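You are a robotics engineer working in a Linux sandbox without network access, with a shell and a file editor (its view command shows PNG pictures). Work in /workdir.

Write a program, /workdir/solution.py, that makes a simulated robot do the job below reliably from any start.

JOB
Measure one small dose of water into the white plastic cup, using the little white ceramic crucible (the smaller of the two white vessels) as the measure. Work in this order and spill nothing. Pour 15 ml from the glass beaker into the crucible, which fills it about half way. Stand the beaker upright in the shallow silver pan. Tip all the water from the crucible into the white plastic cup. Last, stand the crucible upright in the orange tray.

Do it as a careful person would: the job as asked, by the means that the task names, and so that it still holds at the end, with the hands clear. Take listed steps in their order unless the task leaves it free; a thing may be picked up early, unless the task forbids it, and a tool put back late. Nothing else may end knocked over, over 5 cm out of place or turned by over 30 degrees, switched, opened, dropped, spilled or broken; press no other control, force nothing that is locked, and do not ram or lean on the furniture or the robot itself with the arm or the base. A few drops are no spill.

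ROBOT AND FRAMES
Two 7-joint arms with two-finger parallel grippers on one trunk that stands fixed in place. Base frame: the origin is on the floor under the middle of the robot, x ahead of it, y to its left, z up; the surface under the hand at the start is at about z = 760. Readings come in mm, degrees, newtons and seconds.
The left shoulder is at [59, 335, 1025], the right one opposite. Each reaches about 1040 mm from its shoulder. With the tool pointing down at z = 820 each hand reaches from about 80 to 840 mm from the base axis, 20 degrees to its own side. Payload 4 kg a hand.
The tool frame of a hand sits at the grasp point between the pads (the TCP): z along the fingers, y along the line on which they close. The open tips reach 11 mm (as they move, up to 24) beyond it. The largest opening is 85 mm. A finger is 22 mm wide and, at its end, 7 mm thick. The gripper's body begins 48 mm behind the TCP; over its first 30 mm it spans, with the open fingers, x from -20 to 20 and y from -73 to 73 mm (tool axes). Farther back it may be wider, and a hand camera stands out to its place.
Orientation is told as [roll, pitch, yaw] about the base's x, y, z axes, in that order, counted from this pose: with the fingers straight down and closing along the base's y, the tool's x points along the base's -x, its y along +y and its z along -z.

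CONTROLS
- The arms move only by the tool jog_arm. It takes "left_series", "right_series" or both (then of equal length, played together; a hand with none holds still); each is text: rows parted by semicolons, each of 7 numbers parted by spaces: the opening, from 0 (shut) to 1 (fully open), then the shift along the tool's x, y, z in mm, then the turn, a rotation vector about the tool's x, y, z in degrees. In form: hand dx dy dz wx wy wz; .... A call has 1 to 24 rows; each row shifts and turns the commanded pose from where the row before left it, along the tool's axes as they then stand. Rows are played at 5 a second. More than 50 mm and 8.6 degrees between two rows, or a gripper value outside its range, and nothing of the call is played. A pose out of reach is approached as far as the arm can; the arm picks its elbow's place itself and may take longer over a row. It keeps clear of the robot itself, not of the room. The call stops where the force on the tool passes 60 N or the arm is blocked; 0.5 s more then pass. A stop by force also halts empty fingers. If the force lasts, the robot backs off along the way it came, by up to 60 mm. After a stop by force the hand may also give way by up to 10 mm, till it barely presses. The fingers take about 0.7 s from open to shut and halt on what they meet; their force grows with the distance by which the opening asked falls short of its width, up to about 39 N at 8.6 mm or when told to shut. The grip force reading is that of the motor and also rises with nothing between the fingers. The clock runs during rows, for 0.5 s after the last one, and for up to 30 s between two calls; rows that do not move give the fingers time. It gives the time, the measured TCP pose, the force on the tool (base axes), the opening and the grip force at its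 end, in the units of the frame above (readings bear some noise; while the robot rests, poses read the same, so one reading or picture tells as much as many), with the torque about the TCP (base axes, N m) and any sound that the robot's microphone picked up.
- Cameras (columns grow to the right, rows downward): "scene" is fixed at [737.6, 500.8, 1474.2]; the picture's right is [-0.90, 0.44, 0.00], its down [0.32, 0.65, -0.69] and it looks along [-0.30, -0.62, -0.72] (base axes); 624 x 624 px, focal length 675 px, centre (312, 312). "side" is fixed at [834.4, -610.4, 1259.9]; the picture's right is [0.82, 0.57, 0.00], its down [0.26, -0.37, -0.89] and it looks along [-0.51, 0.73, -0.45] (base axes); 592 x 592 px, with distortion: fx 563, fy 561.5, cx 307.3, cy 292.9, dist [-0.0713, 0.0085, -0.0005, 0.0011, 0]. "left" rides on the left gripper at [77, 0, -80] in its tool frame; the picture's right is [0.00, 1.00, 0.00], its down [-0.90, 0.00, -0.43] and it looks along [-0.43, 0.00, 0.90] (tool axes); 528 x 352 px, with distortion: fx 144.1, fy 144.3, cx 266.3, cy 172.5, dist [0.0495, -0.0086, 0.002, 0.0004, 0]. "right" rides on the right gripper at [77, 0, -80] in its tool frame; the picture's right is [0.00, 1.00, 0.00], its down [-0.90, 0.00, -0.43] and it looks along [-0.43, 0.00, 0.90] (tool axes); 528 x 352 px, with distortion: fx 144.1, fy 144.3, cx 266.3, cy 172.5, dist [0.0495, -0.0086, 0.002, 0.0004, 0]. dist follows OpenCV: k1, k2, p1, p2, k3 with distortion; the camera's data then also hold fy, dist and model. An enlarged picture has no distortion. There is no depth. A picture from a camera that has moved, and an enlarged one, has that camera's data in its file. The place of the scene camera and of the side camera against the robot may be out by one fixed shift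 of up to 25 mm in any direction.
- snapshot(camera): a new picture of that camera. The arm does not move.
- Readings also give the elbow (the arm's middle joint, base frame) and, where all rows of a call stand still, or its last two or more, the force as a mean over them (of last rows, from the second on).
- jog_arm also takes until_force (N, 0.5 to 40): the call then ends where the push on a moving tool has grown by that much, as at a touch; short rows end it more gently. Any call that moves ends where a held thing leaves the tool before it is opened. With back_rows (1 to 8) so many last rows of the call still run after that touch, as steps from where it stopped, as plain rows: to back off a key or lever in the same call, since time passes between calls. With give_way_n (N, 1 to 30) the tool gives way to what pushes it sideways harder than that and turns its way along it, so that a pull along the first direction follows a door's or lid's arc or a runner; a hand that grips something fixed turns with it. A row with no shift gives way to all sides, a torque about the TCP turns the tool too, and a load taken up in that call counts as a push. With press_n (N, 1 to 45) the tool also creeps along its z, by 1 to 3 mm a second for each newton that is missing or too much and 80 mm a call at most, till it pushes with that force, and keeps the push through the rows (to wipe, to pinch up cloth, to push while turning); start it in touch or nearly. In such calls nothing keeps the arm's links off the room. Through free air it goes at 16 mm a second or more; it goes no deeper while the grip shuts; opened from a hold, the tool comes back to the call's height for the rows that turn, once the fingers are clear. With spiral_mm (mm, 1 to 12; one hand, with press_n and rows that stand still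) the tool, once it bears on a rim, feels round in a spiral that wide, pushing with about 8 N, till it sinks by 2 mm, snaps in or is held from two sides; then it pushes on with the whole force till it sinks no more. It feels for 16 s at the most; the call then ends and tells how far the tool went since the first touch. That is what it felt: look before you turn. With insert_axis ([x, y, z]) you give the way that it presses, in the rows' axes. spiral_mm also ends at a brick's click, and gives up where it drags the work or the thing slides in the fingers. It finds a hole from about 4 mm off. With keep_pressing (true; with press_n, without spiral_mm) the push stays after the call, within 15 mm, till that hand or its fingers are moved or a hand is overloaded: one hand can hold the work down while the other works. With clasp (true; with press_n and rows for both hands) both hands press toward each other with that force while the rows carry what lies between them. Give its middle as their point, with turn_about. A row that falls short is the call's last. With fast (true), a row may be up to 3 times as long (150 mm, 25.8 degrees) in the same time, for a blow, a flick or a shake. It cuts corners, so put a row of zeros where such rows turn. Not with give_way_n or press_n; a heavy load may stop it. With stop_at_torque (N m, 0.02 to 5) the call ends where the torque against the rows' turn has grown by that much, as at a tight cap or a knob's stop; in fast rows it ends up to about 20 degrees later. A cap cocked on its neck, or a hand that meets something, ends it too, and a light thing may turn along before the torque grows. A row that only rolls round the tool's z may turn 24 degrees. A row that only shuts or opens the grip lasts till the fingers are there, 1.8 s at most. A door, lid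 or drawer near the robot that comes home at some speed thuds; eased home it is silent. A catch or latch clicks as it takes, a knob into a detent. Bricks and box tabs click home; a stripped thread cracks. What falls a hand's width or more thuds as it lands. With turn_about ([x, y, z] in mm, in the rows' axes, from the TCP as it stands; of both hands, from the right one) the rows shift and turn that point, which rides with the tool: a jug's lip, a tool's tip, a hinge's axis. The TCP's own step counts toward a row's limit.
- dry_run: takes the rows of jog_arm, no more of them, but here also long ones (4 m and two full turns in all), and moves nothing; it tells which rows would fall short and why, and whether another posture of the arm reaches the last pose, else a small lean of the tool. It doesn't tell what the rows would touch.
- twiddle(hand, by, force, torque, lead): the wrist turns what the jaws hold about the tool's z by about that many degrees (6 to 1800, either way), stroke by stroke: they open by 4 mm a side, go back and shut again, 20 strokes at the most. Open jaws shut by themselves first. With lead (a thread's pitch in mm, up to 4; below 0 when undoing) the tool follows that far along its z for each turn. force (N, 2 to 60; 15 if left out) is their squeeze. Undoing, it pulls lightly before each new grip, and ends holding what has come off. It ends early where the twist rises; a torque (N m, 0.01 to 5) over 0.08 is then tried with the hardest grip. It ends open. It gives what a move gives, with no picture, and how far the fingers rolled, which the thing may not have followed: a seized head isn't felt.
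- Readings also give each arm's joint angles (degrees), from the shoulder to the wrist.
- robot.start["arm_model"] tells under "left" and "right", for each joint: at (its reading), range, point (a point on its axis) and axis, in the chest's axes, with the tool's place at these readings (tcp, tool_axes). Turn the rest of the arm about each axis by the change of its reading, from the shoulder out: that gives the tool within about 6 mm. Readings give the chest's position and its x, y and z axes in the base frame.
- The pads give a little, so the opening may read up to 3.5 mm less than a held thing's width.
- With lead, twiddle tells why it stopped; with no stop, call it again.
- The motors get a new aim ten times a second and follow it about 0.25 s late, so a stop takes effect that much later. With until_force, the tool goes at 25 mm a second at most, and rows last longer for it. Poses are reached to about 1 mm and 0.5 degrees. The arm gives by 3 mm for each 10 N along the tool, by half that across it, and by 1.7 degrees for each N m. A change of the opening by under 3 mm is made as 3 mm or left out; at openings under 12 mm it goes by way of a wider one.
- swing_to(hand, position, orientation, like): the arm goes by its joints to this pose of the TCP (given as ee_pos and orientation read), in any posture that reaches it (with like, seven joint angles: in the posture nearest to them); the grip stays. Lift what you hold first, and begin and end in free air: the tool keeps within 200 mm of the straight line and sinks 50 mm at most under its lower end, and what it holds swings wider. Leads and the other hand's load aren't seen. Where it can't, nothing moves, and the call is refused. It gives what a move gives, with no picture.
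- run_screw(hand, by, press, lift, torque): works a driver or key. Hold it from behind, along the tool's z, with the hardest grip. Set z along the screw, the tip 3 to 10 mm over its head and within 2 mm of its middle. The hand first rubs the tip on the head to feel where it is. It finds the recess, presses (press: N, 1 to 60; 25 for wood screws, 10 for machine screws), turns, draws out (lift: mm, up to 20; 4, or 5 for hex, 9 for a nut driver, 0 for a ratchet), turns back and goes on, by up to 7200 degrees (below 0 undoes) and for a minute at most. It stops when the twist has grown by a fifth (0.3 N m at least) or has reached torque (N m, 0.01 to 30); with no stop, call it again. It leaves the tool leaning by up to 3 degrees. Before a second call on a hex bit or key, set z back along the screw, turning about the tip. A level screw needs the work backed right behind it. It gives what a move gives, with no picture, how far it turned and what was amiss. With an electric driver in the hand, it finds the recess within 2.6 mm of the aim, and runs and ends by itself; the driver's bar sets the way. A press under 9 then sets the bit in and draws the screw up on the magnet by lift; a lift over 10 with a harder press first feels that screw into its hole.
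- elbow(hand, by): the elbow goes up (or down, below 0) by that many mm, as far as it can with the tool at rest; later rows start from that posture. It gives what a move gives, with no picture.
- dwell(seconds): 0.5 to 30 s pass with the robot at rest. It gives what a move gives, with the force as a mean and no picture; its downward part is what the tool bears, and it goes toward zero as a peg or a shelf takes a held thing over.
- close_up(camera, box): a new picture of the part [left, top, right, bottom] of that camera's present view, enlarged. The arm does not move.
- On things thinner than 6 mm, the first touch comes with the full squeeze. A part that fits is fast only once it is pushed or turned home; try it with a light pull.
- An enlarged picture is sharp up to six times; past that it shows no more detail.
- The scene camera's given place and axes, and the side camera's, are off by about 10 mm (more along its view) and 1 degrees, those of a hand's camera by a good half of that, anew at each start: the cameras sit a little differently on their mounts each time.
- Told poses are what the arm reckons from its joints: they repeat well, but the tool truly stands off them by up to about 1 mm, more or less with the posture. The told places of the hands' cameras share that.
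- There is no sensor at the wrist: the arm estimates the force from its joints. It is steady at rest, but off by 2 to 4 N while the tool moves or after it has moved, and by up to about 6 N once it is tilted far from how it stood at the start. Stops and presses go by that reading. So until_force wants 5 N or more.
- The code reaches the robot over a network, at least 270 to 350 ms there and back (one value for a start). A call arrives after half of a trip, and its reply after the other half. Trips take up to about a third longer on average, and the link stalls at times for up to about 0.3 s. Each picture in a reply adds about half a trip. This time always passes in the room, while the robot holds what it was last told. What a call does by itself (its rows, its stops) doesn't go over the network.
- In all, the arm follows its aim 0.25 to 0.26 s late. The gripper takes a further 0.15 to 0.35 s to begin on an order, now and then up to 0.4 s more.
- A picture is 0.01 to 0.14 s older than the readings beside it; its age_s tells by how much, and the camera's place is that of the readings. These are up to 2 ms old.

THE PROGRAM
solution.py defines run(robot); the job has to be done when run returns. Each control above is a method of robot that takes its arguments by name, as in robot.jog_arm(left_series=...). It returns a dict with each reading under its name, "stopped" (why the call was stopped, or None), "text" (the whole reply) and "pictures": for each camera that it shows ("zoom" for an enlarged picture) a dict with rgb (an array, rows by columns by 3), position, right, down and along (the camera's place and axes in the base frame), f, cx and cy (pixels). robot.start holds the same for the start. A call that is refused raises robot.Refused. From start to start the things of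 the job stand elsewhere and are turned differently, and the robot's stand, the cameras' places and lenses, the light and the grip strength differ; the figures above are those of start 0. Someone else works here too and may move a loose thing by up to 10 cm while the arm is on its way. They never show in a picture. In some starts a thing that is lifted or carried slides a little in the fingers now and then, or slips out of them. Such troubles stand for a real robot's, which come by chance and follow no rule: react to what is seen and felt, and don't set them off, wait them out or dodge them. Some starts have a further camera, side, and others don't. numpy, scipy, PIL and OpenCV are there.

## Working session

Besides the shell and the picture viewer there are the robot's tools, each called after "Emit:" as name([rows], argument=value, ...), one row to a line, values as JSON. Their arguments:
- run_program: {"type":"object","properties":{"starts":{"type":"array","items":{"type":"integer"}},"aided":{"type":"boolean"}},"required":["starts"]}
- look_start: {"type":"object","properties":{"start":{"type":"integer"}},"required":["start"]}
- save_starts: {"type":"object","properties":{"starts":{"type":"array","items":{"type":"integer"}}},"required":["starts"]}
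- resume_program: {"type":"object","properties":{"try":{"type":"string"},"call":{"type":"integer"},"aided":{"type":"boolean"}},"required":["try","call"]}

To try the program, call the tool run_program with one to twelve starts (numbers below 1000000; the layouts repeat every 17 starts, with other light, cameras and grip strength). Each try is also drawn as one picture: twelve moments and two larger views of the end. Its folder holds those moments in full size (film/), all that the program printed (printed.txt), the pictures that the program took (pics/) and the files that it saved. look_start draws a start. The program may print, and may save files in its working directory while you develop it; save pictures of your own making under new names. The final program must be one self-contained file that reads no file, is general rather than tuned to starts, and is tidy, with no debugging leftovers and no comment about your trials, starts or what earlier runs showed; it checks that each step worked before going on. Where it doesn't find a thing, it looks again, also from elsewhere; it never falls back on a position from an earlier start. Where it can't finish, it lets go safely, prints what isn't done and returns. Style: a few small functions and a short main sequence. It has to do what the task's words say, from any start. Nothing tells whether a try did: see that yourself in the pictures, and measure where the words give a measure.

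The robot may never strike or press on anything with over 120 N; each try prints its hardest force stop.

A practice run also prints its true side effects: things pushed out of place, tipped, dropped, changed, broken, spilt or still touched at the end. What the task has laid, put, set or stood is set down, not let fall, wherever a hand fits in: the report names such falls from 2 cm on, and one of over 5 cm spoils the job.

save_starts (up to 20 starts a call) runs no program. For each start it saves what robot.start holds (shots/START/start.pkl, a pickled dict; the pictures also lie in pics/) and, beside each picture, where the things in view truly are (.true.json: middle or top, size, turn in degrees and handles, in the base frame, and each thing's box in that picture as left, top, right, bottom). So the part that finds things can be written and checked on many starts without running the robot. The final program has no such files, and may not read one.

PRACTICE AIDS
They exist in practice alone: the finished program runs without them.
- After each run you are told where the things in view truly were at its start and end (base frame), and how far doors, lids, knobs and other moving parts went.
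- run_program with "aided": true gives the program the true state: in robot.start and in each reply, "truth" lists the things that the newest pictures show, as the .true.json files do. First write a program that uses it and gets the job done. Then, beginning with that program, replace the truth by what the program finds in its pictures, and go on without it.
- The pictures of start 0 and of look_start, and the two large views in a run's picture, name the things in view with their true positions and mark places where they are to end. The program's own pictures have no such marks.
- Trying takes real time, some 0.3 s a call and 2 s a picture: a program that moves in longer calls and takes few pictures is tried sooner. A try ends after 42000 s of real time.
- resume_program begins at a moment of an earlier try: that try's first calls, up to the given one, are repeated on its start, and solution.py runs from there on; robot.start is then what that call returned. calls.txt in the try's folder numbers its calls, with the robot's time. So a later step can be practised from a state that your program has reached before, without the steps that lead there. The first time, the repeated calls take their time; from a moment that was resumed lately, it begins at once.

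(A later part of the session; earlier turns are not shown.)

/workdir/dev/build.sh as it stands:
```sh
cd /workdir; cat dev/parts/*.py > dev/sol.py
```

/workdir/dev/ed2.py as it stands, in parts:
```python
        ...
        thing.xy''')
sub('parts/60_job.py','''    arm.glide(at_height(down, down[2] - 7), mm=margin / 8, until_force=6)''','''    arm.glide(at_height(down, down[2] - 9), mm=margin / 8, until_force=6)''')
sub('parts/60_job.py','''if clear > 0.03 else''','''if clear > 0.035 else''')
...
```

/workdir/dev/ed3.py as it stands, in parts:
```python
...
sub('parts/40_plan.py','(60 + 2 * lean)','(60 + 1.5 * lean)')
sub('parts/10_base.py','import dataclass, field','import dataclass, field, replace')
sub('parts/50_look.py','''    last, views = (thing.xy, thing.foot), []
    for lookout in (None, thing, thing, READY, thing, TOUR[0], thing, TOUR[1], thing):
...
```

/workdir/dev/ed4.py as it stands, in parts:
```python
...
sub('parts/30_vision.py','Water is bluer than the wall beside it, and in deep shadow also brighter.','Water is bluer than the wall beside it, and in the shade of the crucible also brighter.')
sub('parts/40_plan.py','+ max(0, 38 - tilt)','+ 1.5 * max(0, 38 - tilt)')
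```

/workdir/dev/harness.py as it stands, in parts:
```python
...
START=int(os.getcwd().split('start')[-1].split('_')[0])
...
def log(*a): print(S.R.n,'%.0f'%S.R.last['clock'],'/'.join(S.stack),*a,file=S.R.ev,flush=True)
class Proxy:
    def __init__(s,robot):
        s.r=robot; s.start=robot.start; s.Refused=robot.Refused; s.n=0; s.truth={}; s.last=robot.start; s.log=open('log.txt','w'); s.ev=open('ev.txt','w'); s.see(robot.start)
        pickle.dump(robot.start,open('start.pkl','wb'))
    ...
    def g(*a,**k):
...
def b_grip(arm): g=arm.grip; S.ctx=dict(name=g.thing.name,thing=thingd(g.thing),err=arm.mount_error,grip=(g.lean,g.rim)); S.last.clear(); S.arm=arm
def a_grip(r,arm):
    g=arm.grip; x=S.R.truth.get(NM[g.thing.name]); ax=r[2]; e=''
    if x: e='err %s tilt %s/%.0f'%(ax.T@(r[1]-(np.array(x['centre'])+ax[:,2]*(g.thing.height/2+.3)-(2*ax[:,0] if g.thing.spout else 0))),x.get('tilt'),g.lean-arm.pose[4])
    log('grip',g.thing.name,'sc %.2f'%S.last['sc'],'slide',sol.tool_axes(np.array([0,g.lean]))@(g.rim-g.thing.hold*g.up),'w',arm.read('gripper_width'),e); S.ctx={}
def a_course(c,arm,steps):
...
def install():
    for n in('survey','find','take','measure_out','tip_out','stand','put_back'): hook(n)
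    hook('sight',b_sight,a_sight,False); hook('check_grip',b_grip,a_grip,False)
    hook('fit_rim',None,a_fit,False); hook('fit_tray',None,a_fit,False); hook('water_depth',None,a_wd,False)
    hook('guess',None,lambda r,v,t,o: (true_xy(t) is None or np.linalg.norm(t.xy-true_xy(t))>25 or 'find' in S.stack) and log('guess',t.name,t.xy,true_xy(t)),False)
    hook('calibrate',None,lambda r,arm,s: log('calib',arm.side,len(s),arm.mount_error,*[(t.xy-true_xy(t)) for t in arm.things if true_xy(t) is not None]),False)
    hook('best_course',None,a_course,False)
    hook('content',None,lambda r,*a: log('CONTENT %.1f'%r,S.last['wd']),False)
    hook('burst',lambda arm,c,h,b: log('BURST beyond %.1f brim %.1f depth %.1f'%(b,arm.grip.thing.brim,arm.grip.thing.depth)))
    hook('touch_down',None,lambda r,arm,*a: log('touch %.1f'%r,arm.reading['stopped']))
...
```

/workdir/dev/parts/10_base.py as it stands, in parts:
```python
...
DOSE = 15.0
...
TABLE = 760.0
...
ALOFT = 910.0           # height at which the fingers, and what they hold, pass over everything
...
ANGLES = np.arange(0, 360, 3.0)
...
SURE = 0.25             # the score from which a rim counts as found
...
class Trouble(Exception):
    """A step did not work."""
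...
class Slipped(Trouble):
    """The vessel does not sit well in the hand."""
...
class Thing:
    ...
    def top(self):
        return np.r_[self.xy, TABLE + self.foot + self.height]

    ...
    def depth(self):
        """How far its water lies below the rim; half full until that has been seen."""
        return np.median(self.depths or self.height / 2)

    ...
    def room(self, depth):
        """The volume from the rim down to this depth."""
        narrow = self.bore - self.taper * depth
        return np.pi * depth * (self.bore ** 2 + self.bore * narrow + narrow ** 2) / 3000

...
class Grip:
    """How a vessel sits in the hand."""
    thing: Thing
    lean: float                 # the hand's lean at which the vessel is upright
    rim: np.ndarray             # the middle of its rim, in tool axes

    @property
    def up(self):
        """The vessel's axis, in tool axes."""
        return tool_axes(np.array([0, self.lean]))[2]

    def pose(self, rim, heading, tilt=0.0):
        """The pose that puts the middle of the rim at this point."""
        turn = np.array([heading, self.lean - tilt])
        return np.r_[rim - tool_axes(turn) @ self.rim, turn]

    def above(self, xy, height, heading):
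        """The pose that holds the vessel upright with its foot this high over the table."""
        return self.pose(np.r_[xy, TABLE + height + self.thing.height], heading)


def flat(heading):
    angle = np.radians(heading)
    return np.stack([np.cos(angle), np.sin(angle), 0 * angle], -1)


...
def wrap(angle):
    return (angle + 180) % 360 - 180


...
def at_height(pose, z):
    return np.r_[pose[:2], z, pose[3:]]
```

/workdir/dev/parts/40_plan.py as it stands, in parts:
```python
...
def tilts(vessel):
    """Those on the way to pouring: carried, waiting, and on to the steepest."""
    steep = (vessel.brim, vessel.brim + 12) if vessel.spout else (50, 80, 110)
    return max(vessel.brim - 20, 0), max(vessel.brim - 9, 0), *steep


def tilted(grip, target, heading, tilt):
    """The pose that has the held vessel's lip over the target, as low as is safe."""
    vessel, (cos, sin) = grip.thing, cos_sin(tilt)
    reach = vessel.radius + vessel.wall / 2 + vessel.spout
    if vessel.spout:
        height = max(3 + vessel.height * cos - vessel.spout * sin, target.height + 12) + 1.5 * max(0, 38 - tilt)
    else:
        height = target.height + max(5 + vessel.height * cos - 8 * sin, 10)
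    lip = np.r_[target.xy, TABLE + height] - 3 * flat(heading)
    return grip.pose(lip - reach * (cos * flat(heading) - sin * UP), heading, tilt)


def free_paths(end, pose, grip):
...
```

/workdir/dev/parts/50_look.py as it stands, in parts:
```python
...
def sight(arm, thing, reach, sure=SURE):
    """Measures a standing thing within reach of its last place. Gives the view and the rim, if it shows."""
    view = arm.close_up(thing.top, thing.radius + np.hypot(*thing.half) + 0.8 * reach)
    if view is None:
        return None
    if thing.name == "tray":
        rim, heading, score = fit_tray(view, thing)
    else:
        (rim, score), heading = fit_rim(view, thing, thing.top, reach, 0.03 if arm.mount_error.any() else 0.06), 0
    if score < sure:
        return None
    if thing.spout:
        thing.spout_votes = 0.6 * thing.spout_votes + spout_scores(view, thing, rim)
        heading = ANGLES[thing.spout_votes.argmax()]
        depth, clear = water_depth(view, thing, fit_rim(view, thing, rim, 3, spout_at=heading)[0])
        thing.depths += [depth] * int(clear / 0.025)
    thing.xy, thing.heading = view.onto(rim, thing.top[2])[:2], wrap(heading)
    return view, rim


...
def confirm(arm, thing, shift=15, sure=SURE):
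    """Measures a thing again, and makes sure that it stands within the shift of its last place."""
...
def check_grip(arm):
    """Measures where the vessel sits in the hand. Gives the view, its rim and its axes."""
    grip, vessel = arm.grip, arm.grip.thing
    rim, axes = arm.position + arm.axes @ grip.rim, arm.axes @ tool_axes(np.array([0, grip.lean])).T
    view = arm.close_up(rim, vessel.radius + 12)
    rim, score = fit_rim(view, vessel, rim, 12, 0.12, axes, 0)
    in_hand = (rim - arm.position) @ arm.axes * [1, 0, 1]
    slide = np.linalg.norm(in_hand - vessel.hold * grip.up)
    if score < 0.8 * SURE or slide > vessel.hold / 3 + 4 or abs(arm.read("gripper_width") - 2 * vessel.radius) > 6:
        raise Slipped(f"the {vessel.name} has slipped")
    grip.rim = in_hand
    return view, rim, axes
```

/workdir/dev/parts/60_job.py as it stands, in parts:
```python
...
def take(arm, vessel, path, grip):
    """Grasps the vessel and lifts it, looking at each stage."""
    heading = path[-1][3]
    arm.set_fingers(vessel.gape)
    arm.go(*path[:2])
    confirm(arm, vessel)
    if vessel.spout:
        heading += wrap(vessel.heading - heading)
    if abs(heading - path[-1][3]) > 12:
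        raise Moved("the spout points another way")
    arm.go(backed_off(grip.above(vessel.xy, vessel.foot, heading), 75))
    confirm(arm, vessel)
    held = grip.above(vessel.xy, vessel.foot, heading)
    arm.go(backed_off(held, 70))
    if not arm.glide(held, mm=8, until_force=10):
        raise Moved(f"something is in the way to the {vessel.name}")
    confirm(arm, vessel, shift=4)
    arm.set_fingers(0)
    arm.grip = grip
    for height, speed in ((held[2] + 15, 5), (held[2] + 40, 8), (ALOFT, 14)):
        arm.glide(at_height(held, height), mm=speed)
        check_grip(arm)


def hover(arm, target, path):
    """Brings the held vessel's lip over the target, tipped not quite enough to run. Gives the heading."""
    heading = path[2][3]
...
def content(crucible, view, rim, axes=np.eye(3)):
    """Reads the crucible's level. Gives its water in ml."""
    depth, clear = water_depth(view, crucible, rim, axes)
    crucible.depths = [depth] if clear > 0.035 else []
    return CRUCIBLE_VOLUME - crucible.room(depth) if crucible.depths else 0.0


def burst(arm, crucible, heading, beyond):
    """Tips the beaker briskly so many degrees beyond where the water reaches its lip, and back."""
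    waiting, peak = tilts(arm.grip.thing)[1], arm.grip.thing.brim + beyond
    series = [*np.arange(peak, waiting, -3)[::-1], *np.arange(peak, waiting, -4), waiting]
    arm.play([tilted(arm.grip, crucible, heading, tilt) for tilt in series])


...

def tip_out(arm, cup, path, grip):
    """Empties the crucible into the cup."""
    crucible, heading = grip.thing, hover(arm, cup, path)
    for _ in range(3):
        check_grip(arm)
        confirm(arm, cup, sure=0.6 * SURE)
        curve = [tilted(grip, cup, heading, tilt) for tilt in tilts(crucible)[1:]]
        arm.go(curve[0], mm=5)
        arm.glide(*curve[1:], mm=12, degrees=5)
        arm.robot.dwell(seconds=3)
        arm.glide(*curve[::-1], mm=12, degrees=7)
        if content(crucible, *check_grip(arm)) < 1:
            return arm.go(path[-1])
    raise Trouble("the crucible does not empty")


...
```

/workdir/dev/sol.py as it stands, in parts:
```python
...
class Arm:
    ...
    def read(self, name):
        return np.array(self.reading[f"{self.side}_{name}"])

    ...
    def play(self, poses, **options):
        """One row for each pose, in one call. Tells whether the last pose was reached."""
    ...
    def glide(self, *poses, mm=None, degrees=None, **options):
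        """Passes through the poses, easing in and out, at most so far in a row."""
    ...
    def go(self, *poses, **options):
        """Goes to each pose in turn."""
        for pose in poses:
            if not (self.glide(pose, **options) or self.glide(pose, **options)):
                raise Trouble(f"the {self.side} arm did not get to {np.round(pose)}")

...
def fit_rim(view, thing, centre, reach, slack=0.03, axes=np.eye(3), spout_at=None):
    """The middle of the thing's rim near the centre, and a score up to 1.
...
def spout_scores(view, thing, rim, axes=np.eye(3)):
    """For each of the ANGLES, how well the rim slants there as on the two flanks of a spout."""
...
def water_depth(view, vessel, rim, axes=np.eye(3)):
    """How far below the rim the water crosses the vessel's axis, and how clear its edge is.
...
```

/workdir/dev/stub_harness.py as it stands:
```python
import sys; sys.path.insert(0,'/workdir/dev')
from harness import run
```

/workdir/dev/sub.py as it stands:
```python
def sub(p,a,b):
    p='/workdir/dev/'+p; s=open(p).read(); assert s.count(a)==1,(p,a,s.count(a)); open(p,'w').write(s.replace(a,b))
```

```bash
cd /workdir/dev && cat > ed6.py <<'E'
from sub import sub
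sub('parts/10_base.py','''    rim: np.ndarray             # the middle of its rim, in tool axes
''','''    rim: np.ndarray             # the middle of its rim, in tool axes
    twist: float = 0.0          # how far its spout is turned away from the heading
''')
sub('parts/40_plan.py','''    if vessel.spout:
        height = max(3 + vessel.height * cos - vessel.spout * sin, target.height + 12) + 1.5 * max(0, 38 - tilt)
    else:
        height = target.height + max(5 + vessel.height * cos - 8 * sin, 10)
    lip = np.r_[target.xy, TABLE + height] - 3 * flat(heading)
''','''    if vessel.spout:
        height = max(3 + vessel.height * cos - vessel.spout * sin, target.height + 12) + 1.5 * max(0, 38 - tilt)
        aside = -flat(heading) - vessel.radius * np.radians(grip.twist) * flat(heading + 90)
    else:
        height = target.height + max(5 + vessel.height * cos - 8 * sin, 10)
        aside = 5 * flat(heading)       # so that what clings to the outside also drips into the target
    lip = np.r_[target.xy, TABLE + height] + aside
''')
sub('parts/50_look.py','''    rim, score = fit_rim(view, vessel, rim, 12, 0.12, axes, 0)
    in_hand = (rim - arm.position) @ arm.axes * [1, 0, 1]
    slide = np.linalg.norm(in_hand - vessel.hold * grip.up)
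    if score < 0.8 * SURE or slide > vessel.hold / 3 + 4 or abs(arm.read("gripper_width") - 2 * vessel.radius) > 6:
        raise Slipped(f"the {vessel.name} has slipped")
    grip.rim = in_hand
    return view, rim, axes
''','''    rim, score = fit_rim(view, vessel, rim, 12, 0.12, axes, grip.twist)
    if score < 0.8 * SURE or abs(arm.read("gripper_width") - 2 * vessel.radius) > 6:
        raise Slipped(f"the {vessel.name} is slipping out")
    grip.rim = (rim - arm.position) @ arm.axes * [1, 0, 1]
    if vessel.spout:
        turns = grip.twist + wrap(ANGLES - grip.twist)
        grip.twist = turns[np.argmax(spout_scores(view, vessel, rim, axes) - abs(turns - grip.twist) / 200)]
    if np.linalg.norm(grip.rim - vessel.hold * grip.up) > vessel.hold / 3 + 5 or abs(grip.twist) > 20:
        raise Slipped(f"the {vessel.name} has slid too far")
    return view, rim, axes
''')
sub('parts/50_look.py','''        depth, clear = water_depth(view, thing, fit_rim(view, thing, rim, 3, spout_at=heading)[0])
        thing.depths += [depth] * int(clear / 0.025)
''','')
sub('parts/60_job.py','''    for height, speed in ((held[2] + 15, 5), (held[2] + 40, 8), (ALOFT, 14)):
        arm.glide(at_height(held, height), mm=speed)
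        check_grip(arm)
''','''    for height, speed in ((held[2] + 15, 5), (held[2] + 40, 8), (ALOFT, 14)):
        arm.glide(at_height(held, height), mm=speed)
        view, rim, axes = check_grip(arm)
        if vessel.spout:
            depth, clear = water_depth(view, vessel, rim, axes)
            vessel.depths += [depth] * int(clear / 0.02)
''')
s=open('parts/60_job.py').read(); a=s.index('def burst('); b=s.index('def tip_out(')
s=s[:a]+'''def head_for(volume, rows):
    """How far beyond the onset of the flow the beaker tips, on average, to pour the volume in so many rows."""
    return (volume / 0.43 / (rows + 0.6)) ** (2 / 3) + 0.09 * volume


def burst(arm, crucible, heading, top):
    """Tips the beaker briskly to the first of these tilts, through the others, and briskly back."""
    waiting = tilts(arm.grip.thing)[1]
    series = [*np.arange(top[0], waiting, -3)[:0:-1], *top, *np.arange(top[-1], waiting, -4)[1:], waiting]
    arm.play([tilted(arm.grip, crucible, heading, tilt) for tilt in series])
    arm.robot.dwell(seconds=1)


def measure_out(arm, crucible, path, grip):
    """Pours the dose in short, even bursts, since a dribble sprays. What each gave corrects the next."""
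    beaker, heading, onset = grip.thing, hover(arm, crucible, path), 4.2
    volume = content(crucible, *confirm(arm, crucible))
    for _ in range(7):
        if volume > DOSE - 1.3:
            break
        check_grip(arm)
        arm.go(tilted(grip, crucible, heading, tilts(beaker)[1]), mm=5)
        confirm(arm, crucible, shift=3)
        wanted = min(DOSE - volume, 12.5)
        rows = 1 + int(wanted / 2.6)
        middle = beaker.brim + onset + head_for(wanted, rows)
        burst(arm, crucible, heading, middle + 0.063 * wanted * np.linspace(-1, 1, rows + 1))
        gained = max(content(crucible, *confirm(arm, crucible)) - volume, 0)
        onset += min(head_for(wanted, rows) - head_for(gained, rows), 2)
        if gained and not volume:
            onset -= 0.6        # a wet lip runs sooner
        beaker.depths = [beaker.depth + gained / beaker.room(1)]
        volume += gained
    print(f"{volume:.1f} ml are in the crucible")
    if volume <= DOSE - 1.3:
        raise Trouble("the crucible does not fill")
    arm.go(tilted(grip, crucible, heading, tilts(beaker)[0]), path[-1], mm=12, degrees=3)


'''+s[b:]; open('parts/60_job.py','w').write(s)
sub('harness.py',"""lambda arm,c,h,b: log('BURST beyond %.1f brim %.1f depth %.1f'%(b,arm.grip.thing.brim,arm.grip.thing.depth))""","""lambda arm,c,h,b: log('BURST',b-arm.grip.thing.brim,'brim %.1f'%arm.grip.thing.brim,np.unique(arm.grip.thing.depths))""")
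sub('harness.py',"""'w',arm.read('gripper_width'),e)""","""'tw %d'%g.twist,'w',arm.read('gripper_width'),e,'lvl %.1f'%WD(r[0],g.thing,r[1],r[2])[0] if g.thing.spout and ax[2,2]>.99 else '')""")
sub('harness.py',"""def a_grip(r,arm):""","""WD=sol.water_depth
def a_grip(r,arm):""")
sub('harness.py',"""s.start=robot.start;""","""s.start=dict(robot.start,pictures={k:v for k,v in robot.start['pictures'].items() if k!='side' or START%2==0 or START<100});""")
E
python3 ed6.py; sh build.sh; cp stub_harness.py ../solution.py; python3 -c "import sol"; python3 -c "
for s in (102,103,106,107,108,109,110,111,112,113): print(s,s%17,end=' | ')"
```

```text
102 0 | 103 1 | 106 4 | 107 5 | 108 6 | 109 7 | 110 8 | 111 9 | 112 10 | 113 11 | 
```

```bash
cd /workdir/dev && python3 - <<'E'
from sub import sub
sub('parts/10_base.py','''        """How far its water lies below the rim; half full until that has been seen."""
        return np.median(self.depths or self.height / 2)''','''        """How far its water lies below the rim; over half full until that has been seen."""
        return np.median(self.depths or 0.42 * self.height)''')
E
sh build.sh
```

```text
(no output)
```

Emit:
run_program(starts=[102,103,105,107,109,110,111,114,115,116,117,27], aided=true)

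```text
start 102: the program ran to its end; ended at 382 s after 177 calls; force stops 0; side effects: none; picture: runs/019_start102/film.png
truly, at the start (base frame, mm): lab beaker middle [431.0, -39.0, 807.0], turned 10.0 degrees; crucible middle [468.0, 62.0, 780.0], turned -9.0 degrees; weighing pan middle [442.0, -208.0, 768.0], turned -159.0 degrees; plastic cup middle [671.0, 214.0, 790.0], turned 135.0 degrees; small sample tray middle [690.0, 36.0, 772.0], turned -50.0 degrees
truly, at the end (base frame, mm): lab beaker middle [442.0, -211.0, 811.0], turned 100.0 degrees; crucible middle [691.0, 36.0, 784.0], turned 125.0 degrees; weighing pan middle [442.0, -208.0, 767.0], turned -159.0 degrees; plastic cup middle [671.0, 214.0, 790.0], turned 135.0 degrees; small sample tray middle [690.0, 36.0, 772.0], turned -50.0 degrees; bench cloth middle [363.0, 618.0, 901.0], its own corners [[250.0, 707.0, 901.0], [271.0, 511.0, 901.0], [469.0, 532.0, 901.0], [447.0, 728.0, 901.0]], 100% lying open; keyboard middle [510.0, -540.0, 773.0], turned -87.0 degrees; focus knob middle [410.0, 760.0, 948.0], turned to 0.0 degrees (shut 0.0, open 270.0); metallurgical microscope power switch middle [335.0, 800.0, 941.0], turned to -0.0 degrees (shut 0.0, open 24.0); flat monitor middle [760.0, -600.0, 920.0], turned -93.0 degrees
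truly, parts that move: focus knob turns from 0 (shut) to 270 (open) degrees: 0 at the start, 0 to 0 on the way, 0 at the end; metallurgical microscope power switch turns from 0 (shut) to 24 (open) degrees: -0 at the start, -0 to -0 on the way, -0 at the end
16.3 ml are in the crucible
calls 177 clock 382 real 2148

start 103: the program ran to its end; ended at 432 s after 242 calls; force stops 0; side effects: none; picture: runs/019_start103/film.png
truly, at the start (base frame, mm): lab beaker middle [416.0, -220.0, 807.0], turned 20.0 degrees; crucible middle [551.0, 53.0, 780.0], turned 98.0 degrees; weighing pan middle [577.0, -135.0, 768.0], turned 111.0 degrees; plastic cup middle [501.0, 136.0, 790.0], turned -7.0 degrees; small sample tray middle [700.0, 166.0, 772.0], turned 37.0 degrees; bench cloth middle [363.0, 618.0, 901.0], its own corners [[250.0, 707.0, 901.0], [272.0, 511.0, 901.0], [469.0, 532.0, 901.0], [447.0, 728.0, 901.0]], 100% lying open
truly, at the end (base frame, mm): lab beaker middle [420.0, -219.0, 807.0], turned 30.0 degrees; crucible middle [551.0, 53.0, 780.0], turned 98.0 degrees; weighing pan middle [577.0, -135.0, 768.0], turned 111.0 degrees; plastic cup middle [501.0, 136.0, 790.0], turned -7.0 degrees; small sample tray middle [700.0, 166.0, 772.0], turned 37.0 degrees; bench cloth middle [363.0, 618.0, 901.0], its own corners [[250.0, 707.0, 901.0], [272.0, 511.0, 901.0], [469.0, 532.0, 901.0], [447.0, 728.0, 901.0]], 100% lying open; focus knob middle [410.0, 760.0, 948.0], turned to 0.0 degrees (shut 0.0, open 270.0); keyboard middle [510.0, -540.0, 773.0], turned -87.0 degrees; metallurgical microscope power switch middle [335.0, 800.0, 941.0], turned to -0.0 degrees (shut 0.0, open 24.0)
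truly, parts that move: focus knob turns from 0 (shut) to 270 (open) degrees: 0 at the start, 0 to 0 on the way, 0 at the end; metallurgical microscope power switch turns from 0 (shut) to 24 (open) degrees: -0 at the start, -0 to -0 on the way, -0 at the end
Looking again: the crucible is not where it was
Looking again: the crucible is not where it was
Looking again: the crucible is not where it was
Looking again: the crucible is not where it was
Looking again: the crucible is not where it was
Looking again: the crucible is not where it was
Looking again: the crucible is not where it was
Looking again: the crucible is not where it was
Looking again: the crucible is not where it was
Looking again: the crucible is not where it was
Looking again: the crucible is not where it was
Stopped: the beaker gives too much trouble. Not done: pour the dose into the crucible; stand the beaker in the pan; tip the water into the cup; stand the crucible in the tray
calls 242 clock 432 real 2746

start 105: the program ran to its end; ended at 390 s after 191 calls; force stops 0; side effects: none; picture: runs/019_start105/film.png
truly, at the start (base frame, mm): lab beaker middle [551.0, -182.0, 807.0], turned 88.0 degrees; crucible middle [476.0, 27.0, 780.0], turned -104.0 degrees; weighing pan middle [771.0, -107.0, 768.0], turned -173.0 degrees; plastic cup middle [550.0, 12.0, 790.0], turned 9.0 degrees; small sample tray middle [697.0, 167.0, 772.0], turned 112.0 degrees
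truly, at the end (base frame, mm): lab beaker middle [773.0, -106.0, 811.0], turned -115.0 degrees; crucible middle [697.0, 166.0, 784.0], turned -92.0 degrees; weighing pan middle [771.0, -107.0, 767.0], turned -173.0 degrees; plastic cup middle [550.0, 12.0, 790.0], turned 9.0 degrees; small sample tray middle [697.0, 167.0, 772.0], turned 112.0 degrees; bench cloth middle [413.0, 618.0, 901.0], its own corners [[300.0, 707.0, 901.0], [322.0, 511.0, 901.0], [519.0, 532.0, 901.0], [497.0, 728.0, 901.0]], 100% lying open; keyboard middle [560.0, -540.0, 773.0], turned -87.0 degrees; focus knob middle [460.0, 760.0, 948.0], turned to 0.0 degrees (shut 0.0, open 270.0); metallurgical microscope power switch middle [385.0, 800.0, 941.0], turned to -0.0 degrees (shut 0.0, open 24.0)
truly, parts that move: focus knob turns from 0 (shut) to 270 (open) degrees: 0 at the start, 0 to 0 on the way, 0 at the end; metallurgical microscope power switch turns from 0 (shut) to 24 (open) degrees: -0 at the start, -0 to -0 on the way, -0 at the end
14.5 ml are in the crucible
Looking again: the tray is not where it was
calls 191 clock 390 real 2301

start 107: the program ran to its end; ended at 380 s after 189 calls; force stops 0; side effects: none; picture: runs/019_start107/film.png
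truly, at the start (base frame, mm): lab beaker middle [526.0, -266.0, 807.0], turned -176.0 degrees; crucible middle [507.0, -17.0, 780.0], turned -70.0 degrees; weighing pan middle [778.0, -131.0, 768.0], turned 67.0 degrees; plastic cup middle [599.0, 56.0, 790.0], turned -52.0 degrees; small sample tray middle [790.0, 191.0, 772.0], turned -45.0 degrees
truly, at the end (base frame, mm): lab beaker middle [782.0, -131.0, 811.0], turned 155.0 degrees; crucible middle [792.0, 191.0, 784.0], turned 27.0 degrees; weighing pan middle [778.0, -131.0, 767.0], turned 67.0 degrees; plastic cup middle [599.0, 56.0, 790.0], turned -52.0 degrees; small sample tray middle [790.0, 191.0, 772.0], turned -45.0 degrees; bench cloth middle [413.0, 568.0, 901.0], its own corners [[300.0, 657.0, 901.0], [322.0, 461.0, 901.0], [519.0, 482.0, 901.0], [497.0, 678.0, 901.0]], 100% lying open; keyboard middle [560.0, -590.0, 773.0], turned -87.0 degrees
16.8 ml are in the crucible
Looking again: the tray is not where it was
calls 189 clock 380 real 2035

start 109: the program ran to its end; ended at 372 s after 184 calls; force stops 0; side effects: none; picture: runs/019_start109/film.png
truly, at the start (base frame, mm): lab beaker middle [436.0, -189.0, 807.0], turned 119.0 degrees; crucible middle [530.0, -98.0, 780.0], turned -113.0 degrees; weighing pan middle [568.0, -215.0, 768.0], turned 93.0 degrees; plastic cup middle [469.0, 277.0, 790.0], turned 21.0 degrees; small sample tray middle [672.0, 128.0, 772.0], turned -139.0 degrees; keyboard middle [510.0, -540.0, 773.0], turned -87.0 degrees
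truly, at the end (base frame, mm): lab beaker middle [572.0, -217.0, 811.0], turned 125.0 degrees; crucible middle [673.0, 127.0, 784.0], turned -98.0 degrees; weighing pan middle [569.0, -215.0, 767.0], turned 93.0 degrees; plastic cup middle [469.0, 277.0, 790.0], turned 21.0 degrees; small sample tray middle [672.0, 128.0, 772.0], turned -139.0 degrees; bench cloth middle [363.0, 618.0, 901.0], its own corners [[250.0, 707.0, 901.0], [271.0, 511.0, 901.0], [469.0, 532.0, 901.0], [447.0, 728.0, 901.0]], 100% lying open; keyboard middle [510.0, -540.0, 773.0], turned -87.0 degrees; focus knob middle [410.0, 760.0, 948.0], turned to 0.0 degrees (shut 0.0, open 270.0); metallurgical microscope power switch middle [335.0, 800.0, 941.0], turned to -0.0 degrees (shut 0.0, open 24.0); flat monitor middle [760.0, -600.0, 920.0], turned -93.0 degrees
truly, parts that move: focus knob turns from 0 (shut) to 270 (open) degrees: 0 at the start, 0 to 0 on the way, 0 at the end; metallurgical microscope power switch turns from 0 (shut) to 24 (open) degrees: -0 at the start, -0 to -0 on the way, -0 at the end
14.3 ml are in the crucible
Looking again: the tray is not where it was
calls 184 clock 371 real 2268

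start 110: the program ran to its end; ended at 360 s after 176 calls; force stops 0; side effects: none; picture: runs/019_start110/film.png
truly, at the start (base frame, mm): lab beaker middle [564.0, -225.0, 807.0], turned -126.0 degrees; crucible middle [393.0, -153.0, 780.0], turned 52.0 degrees; weighing pan middle [611.0, -65.0, 768.0], turned -57.0 degrees; plastic cup middle [431.0, 29.0, 790.0], turned -162.0 degrees; small sample tray middle [515.0, 296.0, 772.0], turned -133.0 degrees
truly, at the end (base frame, mm): lab beaker middle [613.0, -62.0, 811.0], turned -96.0 degrees; crucible middle [516.0, 298.0, 784.0], turned 49.0 degrees; weighing pan middle [611.0, -65.0, 767.0], turned -57.0 degrees; plastic cup middle [431.0, 29.0, 790.0], turned -162.0 degrees; small sample tray middle [515.0, 296.0, 772.0], turned -133.0 degrees; bench cloth middle [363.0, 618.0, 901.0], its own corners [[250.0, 707.0, 901.0], [271.0, 511.0, 901.0], [469.0, 532.0, 901.0], [447.0, 728.0, 901.0]], 100% lying open; keyboard middle [510.0, -540.0, 773.0], turned -87.0 degrees
17.0 ml are in the crucible
calls 176 clock 360 real 2012

start 111: the program ran to its end; ended at 389 s after 187 calls; force stops 0; side effects: none; picture: runs/019_start111/film.png
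truly, at the start (base frame, mm): lab beaker middle [485.0, -241.0, 807.0], turned 4.0 degrees; crucible middle [459.0, -98.0, 780.0], turned -78.0 degrees; weighing pan middle [692.0, -53.0, 768.0], turned 137.0 degrees; plastic cup middle [690.0, 252.0, 790.0], turned -122.0 degrees; small sample tray middle [792.0, 128.0, 772.0], turned 146.0 degrees
truly, at the end (base frame, mm): lab beaker middle [693.0, -51.0, 811.0], turned -101.0 degrees; crucible middle [793.0, 129.0, 784.0], turned -48.0 degrees; weighing pan middle [692.0, -53.0, 767.0], turned 137.0 degrees; plastic cup middle [690.0, 253.0, 790.0], turned -122.0 degrees; small sample tray middle [793.0, 128.0, 772.0], turned 146.0 degrees; bench cloth middle [413.0, 568.0, 901.0], its own corners [[300.0, 657.0, 901.0], [321.0, 461.0, 901.0], [519.0, 482.0, 901.0], [497.0, 678.0, 901.0]], 100% lying open; focus knob middle [460.0, 710.0, 948.0], turned to 0.0 degrees (shut 0.0, open 270.0); metallurgical microscope power switch middle [385.0, 750.0, 941.0], turned to -0.0 degrees (shut 0.0, open 24.0); keyboard middle [560.0, -590.0, 773.0], turned -87.0 degrees; microscope lamp knob middle [379.0, 860.0, 940.0], turned to 0.0 degrees (shut 0.0, open 120.0)
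truly, parts that move: focus knob turns from 0 (shut) to 270 (open) degrees: 0 at the start, 0 to 0 on the way, 0 at the end; metallurgical microscope power switch turns from 0 (shut) to 24 (open) degrees: -0 at the start, -0 to -0 on the way, -0 at the end; microscope lamp knob turns from 0 (shut) to 120 (open) degrees: 0 at the start, 0 to 0 on the way, 0 at the end
17.9 ml are in the crucible
Looking again: the tray is not where it was
calls 187 clock 389 real 2154

start 114: the program ran to its end; ended at 360 s after 177 calls; force stops 0; side effects: none; picture: runs/019_start114/film.png
truly, at the start (base frame, mm): lab beaker middle [532.0, 71.0, 807.0], turned 77.0 degrees; crucible middle [495.0, -29.0, 780.0], turned 40.0 degrees; weighing pan middle [643.0, -196.0, 768.0], turned 110.0 degrees; plastic cup middle [432.0, 147.0, 790.0], turned -147.0 degrees; small sample tray middle [686.0, 129.0, 772.0], turned -100.0 degrees; bench cloth middle [363.0, 618.0, 901.0], its own corners [[250.0, 707.0, 901.0], [272.0, 511.0, 901.0], [469.0, 532.0, 901.0], [447.0, 728.0, 901.0]], 100% lying open
truly, at the end (base frame, mm): lab beaker middle [645.0, -197.0, 811.0], turned 171.0 degrees; crucible middle [690.0, 128.0, 784.0], turned 111.0 degrees; weighing pan middle [643.0, -196.0, 767.0], turned 110.0 degrees; plastic cup middle [432.0, 147.0, 790.0], turned -147.0 degrees; small sample tray middle [686.0, 129.0, 772.0], turned -100.0 degrees; bench cloth middle [363.0, 618.0, 901.0], its own corners [[250.0, 707.0, 901.0], [272.0, 511.0, 901.0], [469.0, 532.0, 901.0], [447.0, 728.0, 901.0]], 100% lying open; keyboard middle [510.0, -540.0, 773.0], turned -87.0 degrees; focus knob middle [410.0, 760.0, 948.0], turned to 0.0 degrees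 (shut 0.0, open 270.0); metallurgical microscope power switch middle [335.0, 800.0, 941.0], turned to -0.0 degrees (shut 0.0, open 24.0); flat monitor middle [760.0, -600.0, 920.0], turned -93.0 degrees
truly, parts that move: focus knob turns from 0 (shut) to 270 (open) degrees: 0 at the start, 0 to 0 on the way, 0 at the end; metallurgical microscope power switch turns from 0 (shut) to 24 (open) degrees: -0 at the start, -0 to -0 on the way, -0 at the end
15.7 ml are in the crucible
calls 177 clock 359 real 2125

start 115: the program ran to its end; ended at 364 s after 184 calls; force stops 0; side effects: none; picture: runs/019_start115/film.png
truly, at the start (base frame, mm): lab beaker middle [435.0, -117.0, 807.0], turned 19.0 degrees; crucible middle [410.0, 39.0, 780.0], turned 121.0 degrees; weighing pan middle [550.0, -166.0, 768.0], turned -8.0 degrees; plastic cup middle [492.0, 96.0, 790.0], turned 74.0 degrees; small sample tray middle [607.0, 50.0, 772.0], turned -116.0 degrees
truly, at the end (base frame, mm): lab beaker middle [553.0, -167.0, 811.0], turned 176.0 degrees; crucible middle [608.0, 52.0, 784.0], turned 53.0 degrees; weighing pan middle [550.0, -166.0, 767.0], turned -9.0 degrees; plastic cup middle [492.0, 96.0, 790.0], turned 75.0 degrees; small sample tray middle [607.0, 50.0, 772.0], turned -116.0 degrees; bench cloth middle [363.0, 618.0, 901.0], its own corners [[250.0, 707.0, 901.0], [271.0, 511.0, 901.0], [469.0, 532.0, 901.0], [447.0, 728.0, 901.0]], 100% lying open; keyboard middle [510.0, -540.0, 773.0], turned -87.0 degrees; focus knob middle [410.0, 760.0, 948.0], turned to 0.0 degrees (shut 0.0, open 270.0); metallurgical microscope power switch middle [335.0, 800.0, 941.0], turned to -0.0 degrees (shut 0.0, open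 24.0); flat monitor middle [760.0, -600.0, 920.0], turned -93.0 degrees
truly, parts that move: focus knob turns from 0 (shut) to 270 (open) degrees: 0 at the start, 0 to 0 on the way, 0 at the end; metallurgical microscope power switch turns from 0 (shut) to 24 (open) degrees: -0 at the start, -0 to -0 on the way, -0 at the end
14.4 ml are in the crucible
calls 184 clock 364 real 2187

start 116: the program ran to its end; ended at 392 s after 211 calls; force stops 0; side effects: none; picture: runs/019_start116/film.png
truly, at the start (base frame, mm): lab beaker middle [392.0, -64.0, 807.0], turned 12.0 degrees; crucible middle [395.0, -175.0, 780.0], turned 130.0 degrees; weighing pan middle [595.0, 10.0, 768.0], turned 103.0 degrees; plastic cup middle [390.0, 45.0, 790.0], turned -22.0 degrees; small sample tray middle [580.0, 171.0, 772.0], turned 78.0 degrees; keyboard middle [510.0, -540.0, 773.0], turned -87.0 degrees; flat monitor middle [760.0, -600.0, 920.0], turned -93.0 degrees
truly, at the end (base frame, mm): lab beaker middle [392.0, -64.0, 807.0], turned 12.0 degrees; crucible middle [395.0, -175.0, 780.0], turned 130.0 degrees; weighing pan middle [595.0, 10.0, 768.0], turned 103.0 degrees; plastic cup middle [390.0, 45.0, 790.0], turned -22.0 degrees; small sample tray middle [580.0, 171.0, 772.0], turned 78.0 degrees; bench cloth middle [363.0, 618.0, 901.0], its own corners [[250.0, 707.0, 901.0], [272.0, 511.0, 901.0], [469.0, 532.0, 901.0], [447.0, 728.0, 901.0]], 100% lying open; metallurgical microscope power switch middle [335.0, 800.0, 941.0], turned to -0.0 degrees (shut 0.0, open 24.0)
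truly, parts that move: focus knob turns from 0 (shut) to 270 (open) degrees: 0 at the start, 0 to 0 on the way, 0 at the end; metallurgical microscope power switch turns from 0 (shut) to 24 (open) degrees: -0 at the start, -0 to -0 on the way, -0 at the end
Looking again: the beaker is not where it was
Looking again: the beaker is not where it was
Looking again: the beaker is not where it was
Looking again: the beaker is not where it was
Looking again: the beaker is not where it was
Looking again: the beaker is not where it was
Looking again: the beaker is not where it was
Looking again: the beaker is not where it was
Looking again: the beaker is not where it was
Looking again: the beaker is not where it was
Looking again: the beaker is not where it was
Looking again: the beaker is not where it was
Stopped: the beaker gives too much trouble. Not done: pour the dose into the crucible; stand the beaker in the pan; tip the water into the cup; stand the crucible in the tray
calls 211 clock 391 real 632

start 117: the program crashed; ended at 170 s after 85 calls; force stops 0; side effects: beaker a tipped; beaker a is still touched; picture: runs/019_start117/film.png
truly, at the start (base frame, mm): lab beaker middle [636.0, -234.0, 807.0], turned -9.0 degrees; crucible middle [490.0, -95.0, 780.0], turned 114.0 degrees; weighing pan middle [764.0, -253.0, 768.0], turned -112.0 degrees; plastic cup middle [550.0, 240.0, 790.0], turned -15.0 degrees; small sample tray middle [626.0, -76.0, 772.0], turned -35.0 degrees; keyboard middle [560.0, -590.0, 773.0], turned -87.0 degrees
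truly, at the end (base frame, mm): lab beaker middle [539.0, -133.0, 821.0], turned -38.0 degrees; crucible middle [490.0, -95.0, 780.0], turned 114.0 degrees; weighing pan middle [764.0, -253.0, 768.0], turned -112.0 degrees; plastic cup middle [550.0, 240.0, 790.0], turned -15.0 degrees; small sample tray middle [626.0, -76.0, 772.0], turned -35.0 degrees; bench cloth middle [413.0, 568.0, 901.0], its own corners [[300.0, 657.0, 901.0], [322.0, 461.0, 901.0], [519.0, 482.0, 901.0], [497.0, 678.0, 901.0]], 100% lying open; focus knob middle [460.0, 710.0, 948.0], turned to 0.0 degrees (shut 0.0, open 270.0); metallurgical microscope power switch middle [385.0, 750.0, 941.0], turned to -0.0 degrees (shut 0.0, open 24.0)
truly, parts that move: focus knob turns from 0 (shut) to 270 (open) degrees: 0 at the start, 0 to 0 on the way, 0 at the end; metallurgical microscope power switch turns from 0 (shut) to 24 (open) degrees: -0 at the start, -0 to -0 on the way, -0 at the end
, 1] - points[0, 0]), edge_ways(view, points)
                                                              ~~~~~~~~~^^^^^^^^^^^^^^
  File "/workdir/runs/019_start117/sol_used.py", line 384, in edge_ways
    grey = view.colours(points).mean(2)
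           ^^^^^^^^^^^^
AttributeError: 'NoneType' object has no attribute 'colours'
Traceback (most recent call last):
  File "/workdir/dev/harness.py", line 77, in run
    try: sol.run(S.R)
         ~~~~~~~^^^^^
  File "/workdir/runs/019_start117/sol_used.py", line 1007, in run
    handle(fitter_arm(arms, beaker, with_beaker)[0], beaker, with_beaker)
    ~~~~~~^^^^^^^^^^^^^^^^^^^^^^^^^^^^^^^^^^^^^^^^^^^^^^^^^^^^^^^^^^^^^^^
  File "/workdir/runs/019_start117/sol_used.py", line 956, in handle
    step.action(arm, step.target, path, grip)
    ~~~~~~~~~~~^^^^^^^^^^^^^^^^^^^^^^^^^^^^^^
  File "/workdir/dev/harness.py", line 37, in g
    r=f(*a,**k)
  File "/workdir/runs/019_start117/sol_used.py", line 887, in measure_out
    check_grip(arm)
    ~~~~~~~~~~^^^^^
  File "/workdir/dev/harness.py", line 37, in g
    r=f(*a,**k)
  File "/workdir/runs/019_start117/sol_used.py", line 773, in check_grip
    rim, score = fit_rim(view, vessel, rim, 12, 0.12, axes, grip.twist)
                 ~~~~~~~^^^^^^^^^^^^^^^^^^^^^^^^^^^^^^^^^^^^^^^^^^^^^^^
  File "/workdir/dev/harness.py", line 37, in g
    r=f(*a,**k)
  File "/workdir/runs/019_start117/sol_used.py", line 450, in fit_rim
    centre, score = spot_rim(view, thing, centre, reach, slack, axes, spout_at)
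                    ~~~~~~~~^^^^^^^^^^^^^^^^^^^^^^^^^^^^^^^^^^^^^^^^^^^^^^^^^^^
  File "/workdir/runs/019_start117/sol_used.py", line 421, in spot_rim
    scores = np.array([*rim_scores(view, thing, centre + local @ axes.T, sizes, spout_at)])
                      ^^^^^^^^^^^^^^^^^^^^^^^^^^^^^^^^^^^^^^^^^^^^^^^^^^^^^^^^^^^^^^^^^^^^
  File "/workdir/runs/019_start117/sol_used.py", line 392, in rim_scores
    cell, ways = np.linalg.norm(points[0, 1] - points[0, 0]), edge_ways(view, points)
                                                              ~~~~~~~~~^^^^^^^^^^^^^^
  File "/workdir/runs/019_start117/sol_used.py", line 384, in edge_ways
    grey = view.colours(points).mean(2)
           ^^^^^^^^^^^^
AttributeError: 'NoneType' object has no attribute 'colours'

start 27: the program ran to its end; ended at 357 s after 173 calls; force stops 0; side effects: none; picture: runs/019_start27/film.png
truly, at the start (base frame, mm): lab beaker middle [547.0, -175.0, 807.0], turned 74.0 degrees; crucible middle [425.0, -8.0, 780.0], turned -40.0 degrees; weighing pan middle [757.0, -28.0, 768.0], turned 95.0 degrees; plastic cup middle [518.0, 226.0, 790.0], turned 88.0 degrees; small sample tray middle [689.0, 139.0, 772.0], turned -154.0 degrees; bench cloth middle [363.0, 618.0, 901.0], its own corners [[250.0, 707.0, 901.0], [272.0, 511.0, 901.0], [469.0, 532.0, 901.0], [447.0, 728.0, 901.0]], 100% lying open
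truly, at the end (base frame, mm): lab beaker middle [759.0, -30.0, 811.0], turned 135.0 degrees; crucible middle [689.0, 138.0, 784.0], turned -4.0 degrees; weighing pan middle [757.0, -28.0, 767.0], turned 95.0 degrees; plastic cup middle [518.0, 226.0, 790.0], turned 88.0 degrees; small sample tray middle [689.0, 139.0, 772.0], turned -154.0 degrees; bench cloth middle [363.0, 618.0, 901.0], its own corners [[250.0, 707.0, 901.0], [272.0, 511.0, 901.0], [469.0, 532.0, 901.0], [447.0, 728.0, 901.0]], 100% lying open; keyboard middle [510.0, -540.0, 773.0], turned -87.0 degrees; flat monitor middle [760.0, -600.0, 920.0], turned -93.0 degrees
15.5 ml are in the crucible
calls 173 clock 357 real 2144
```

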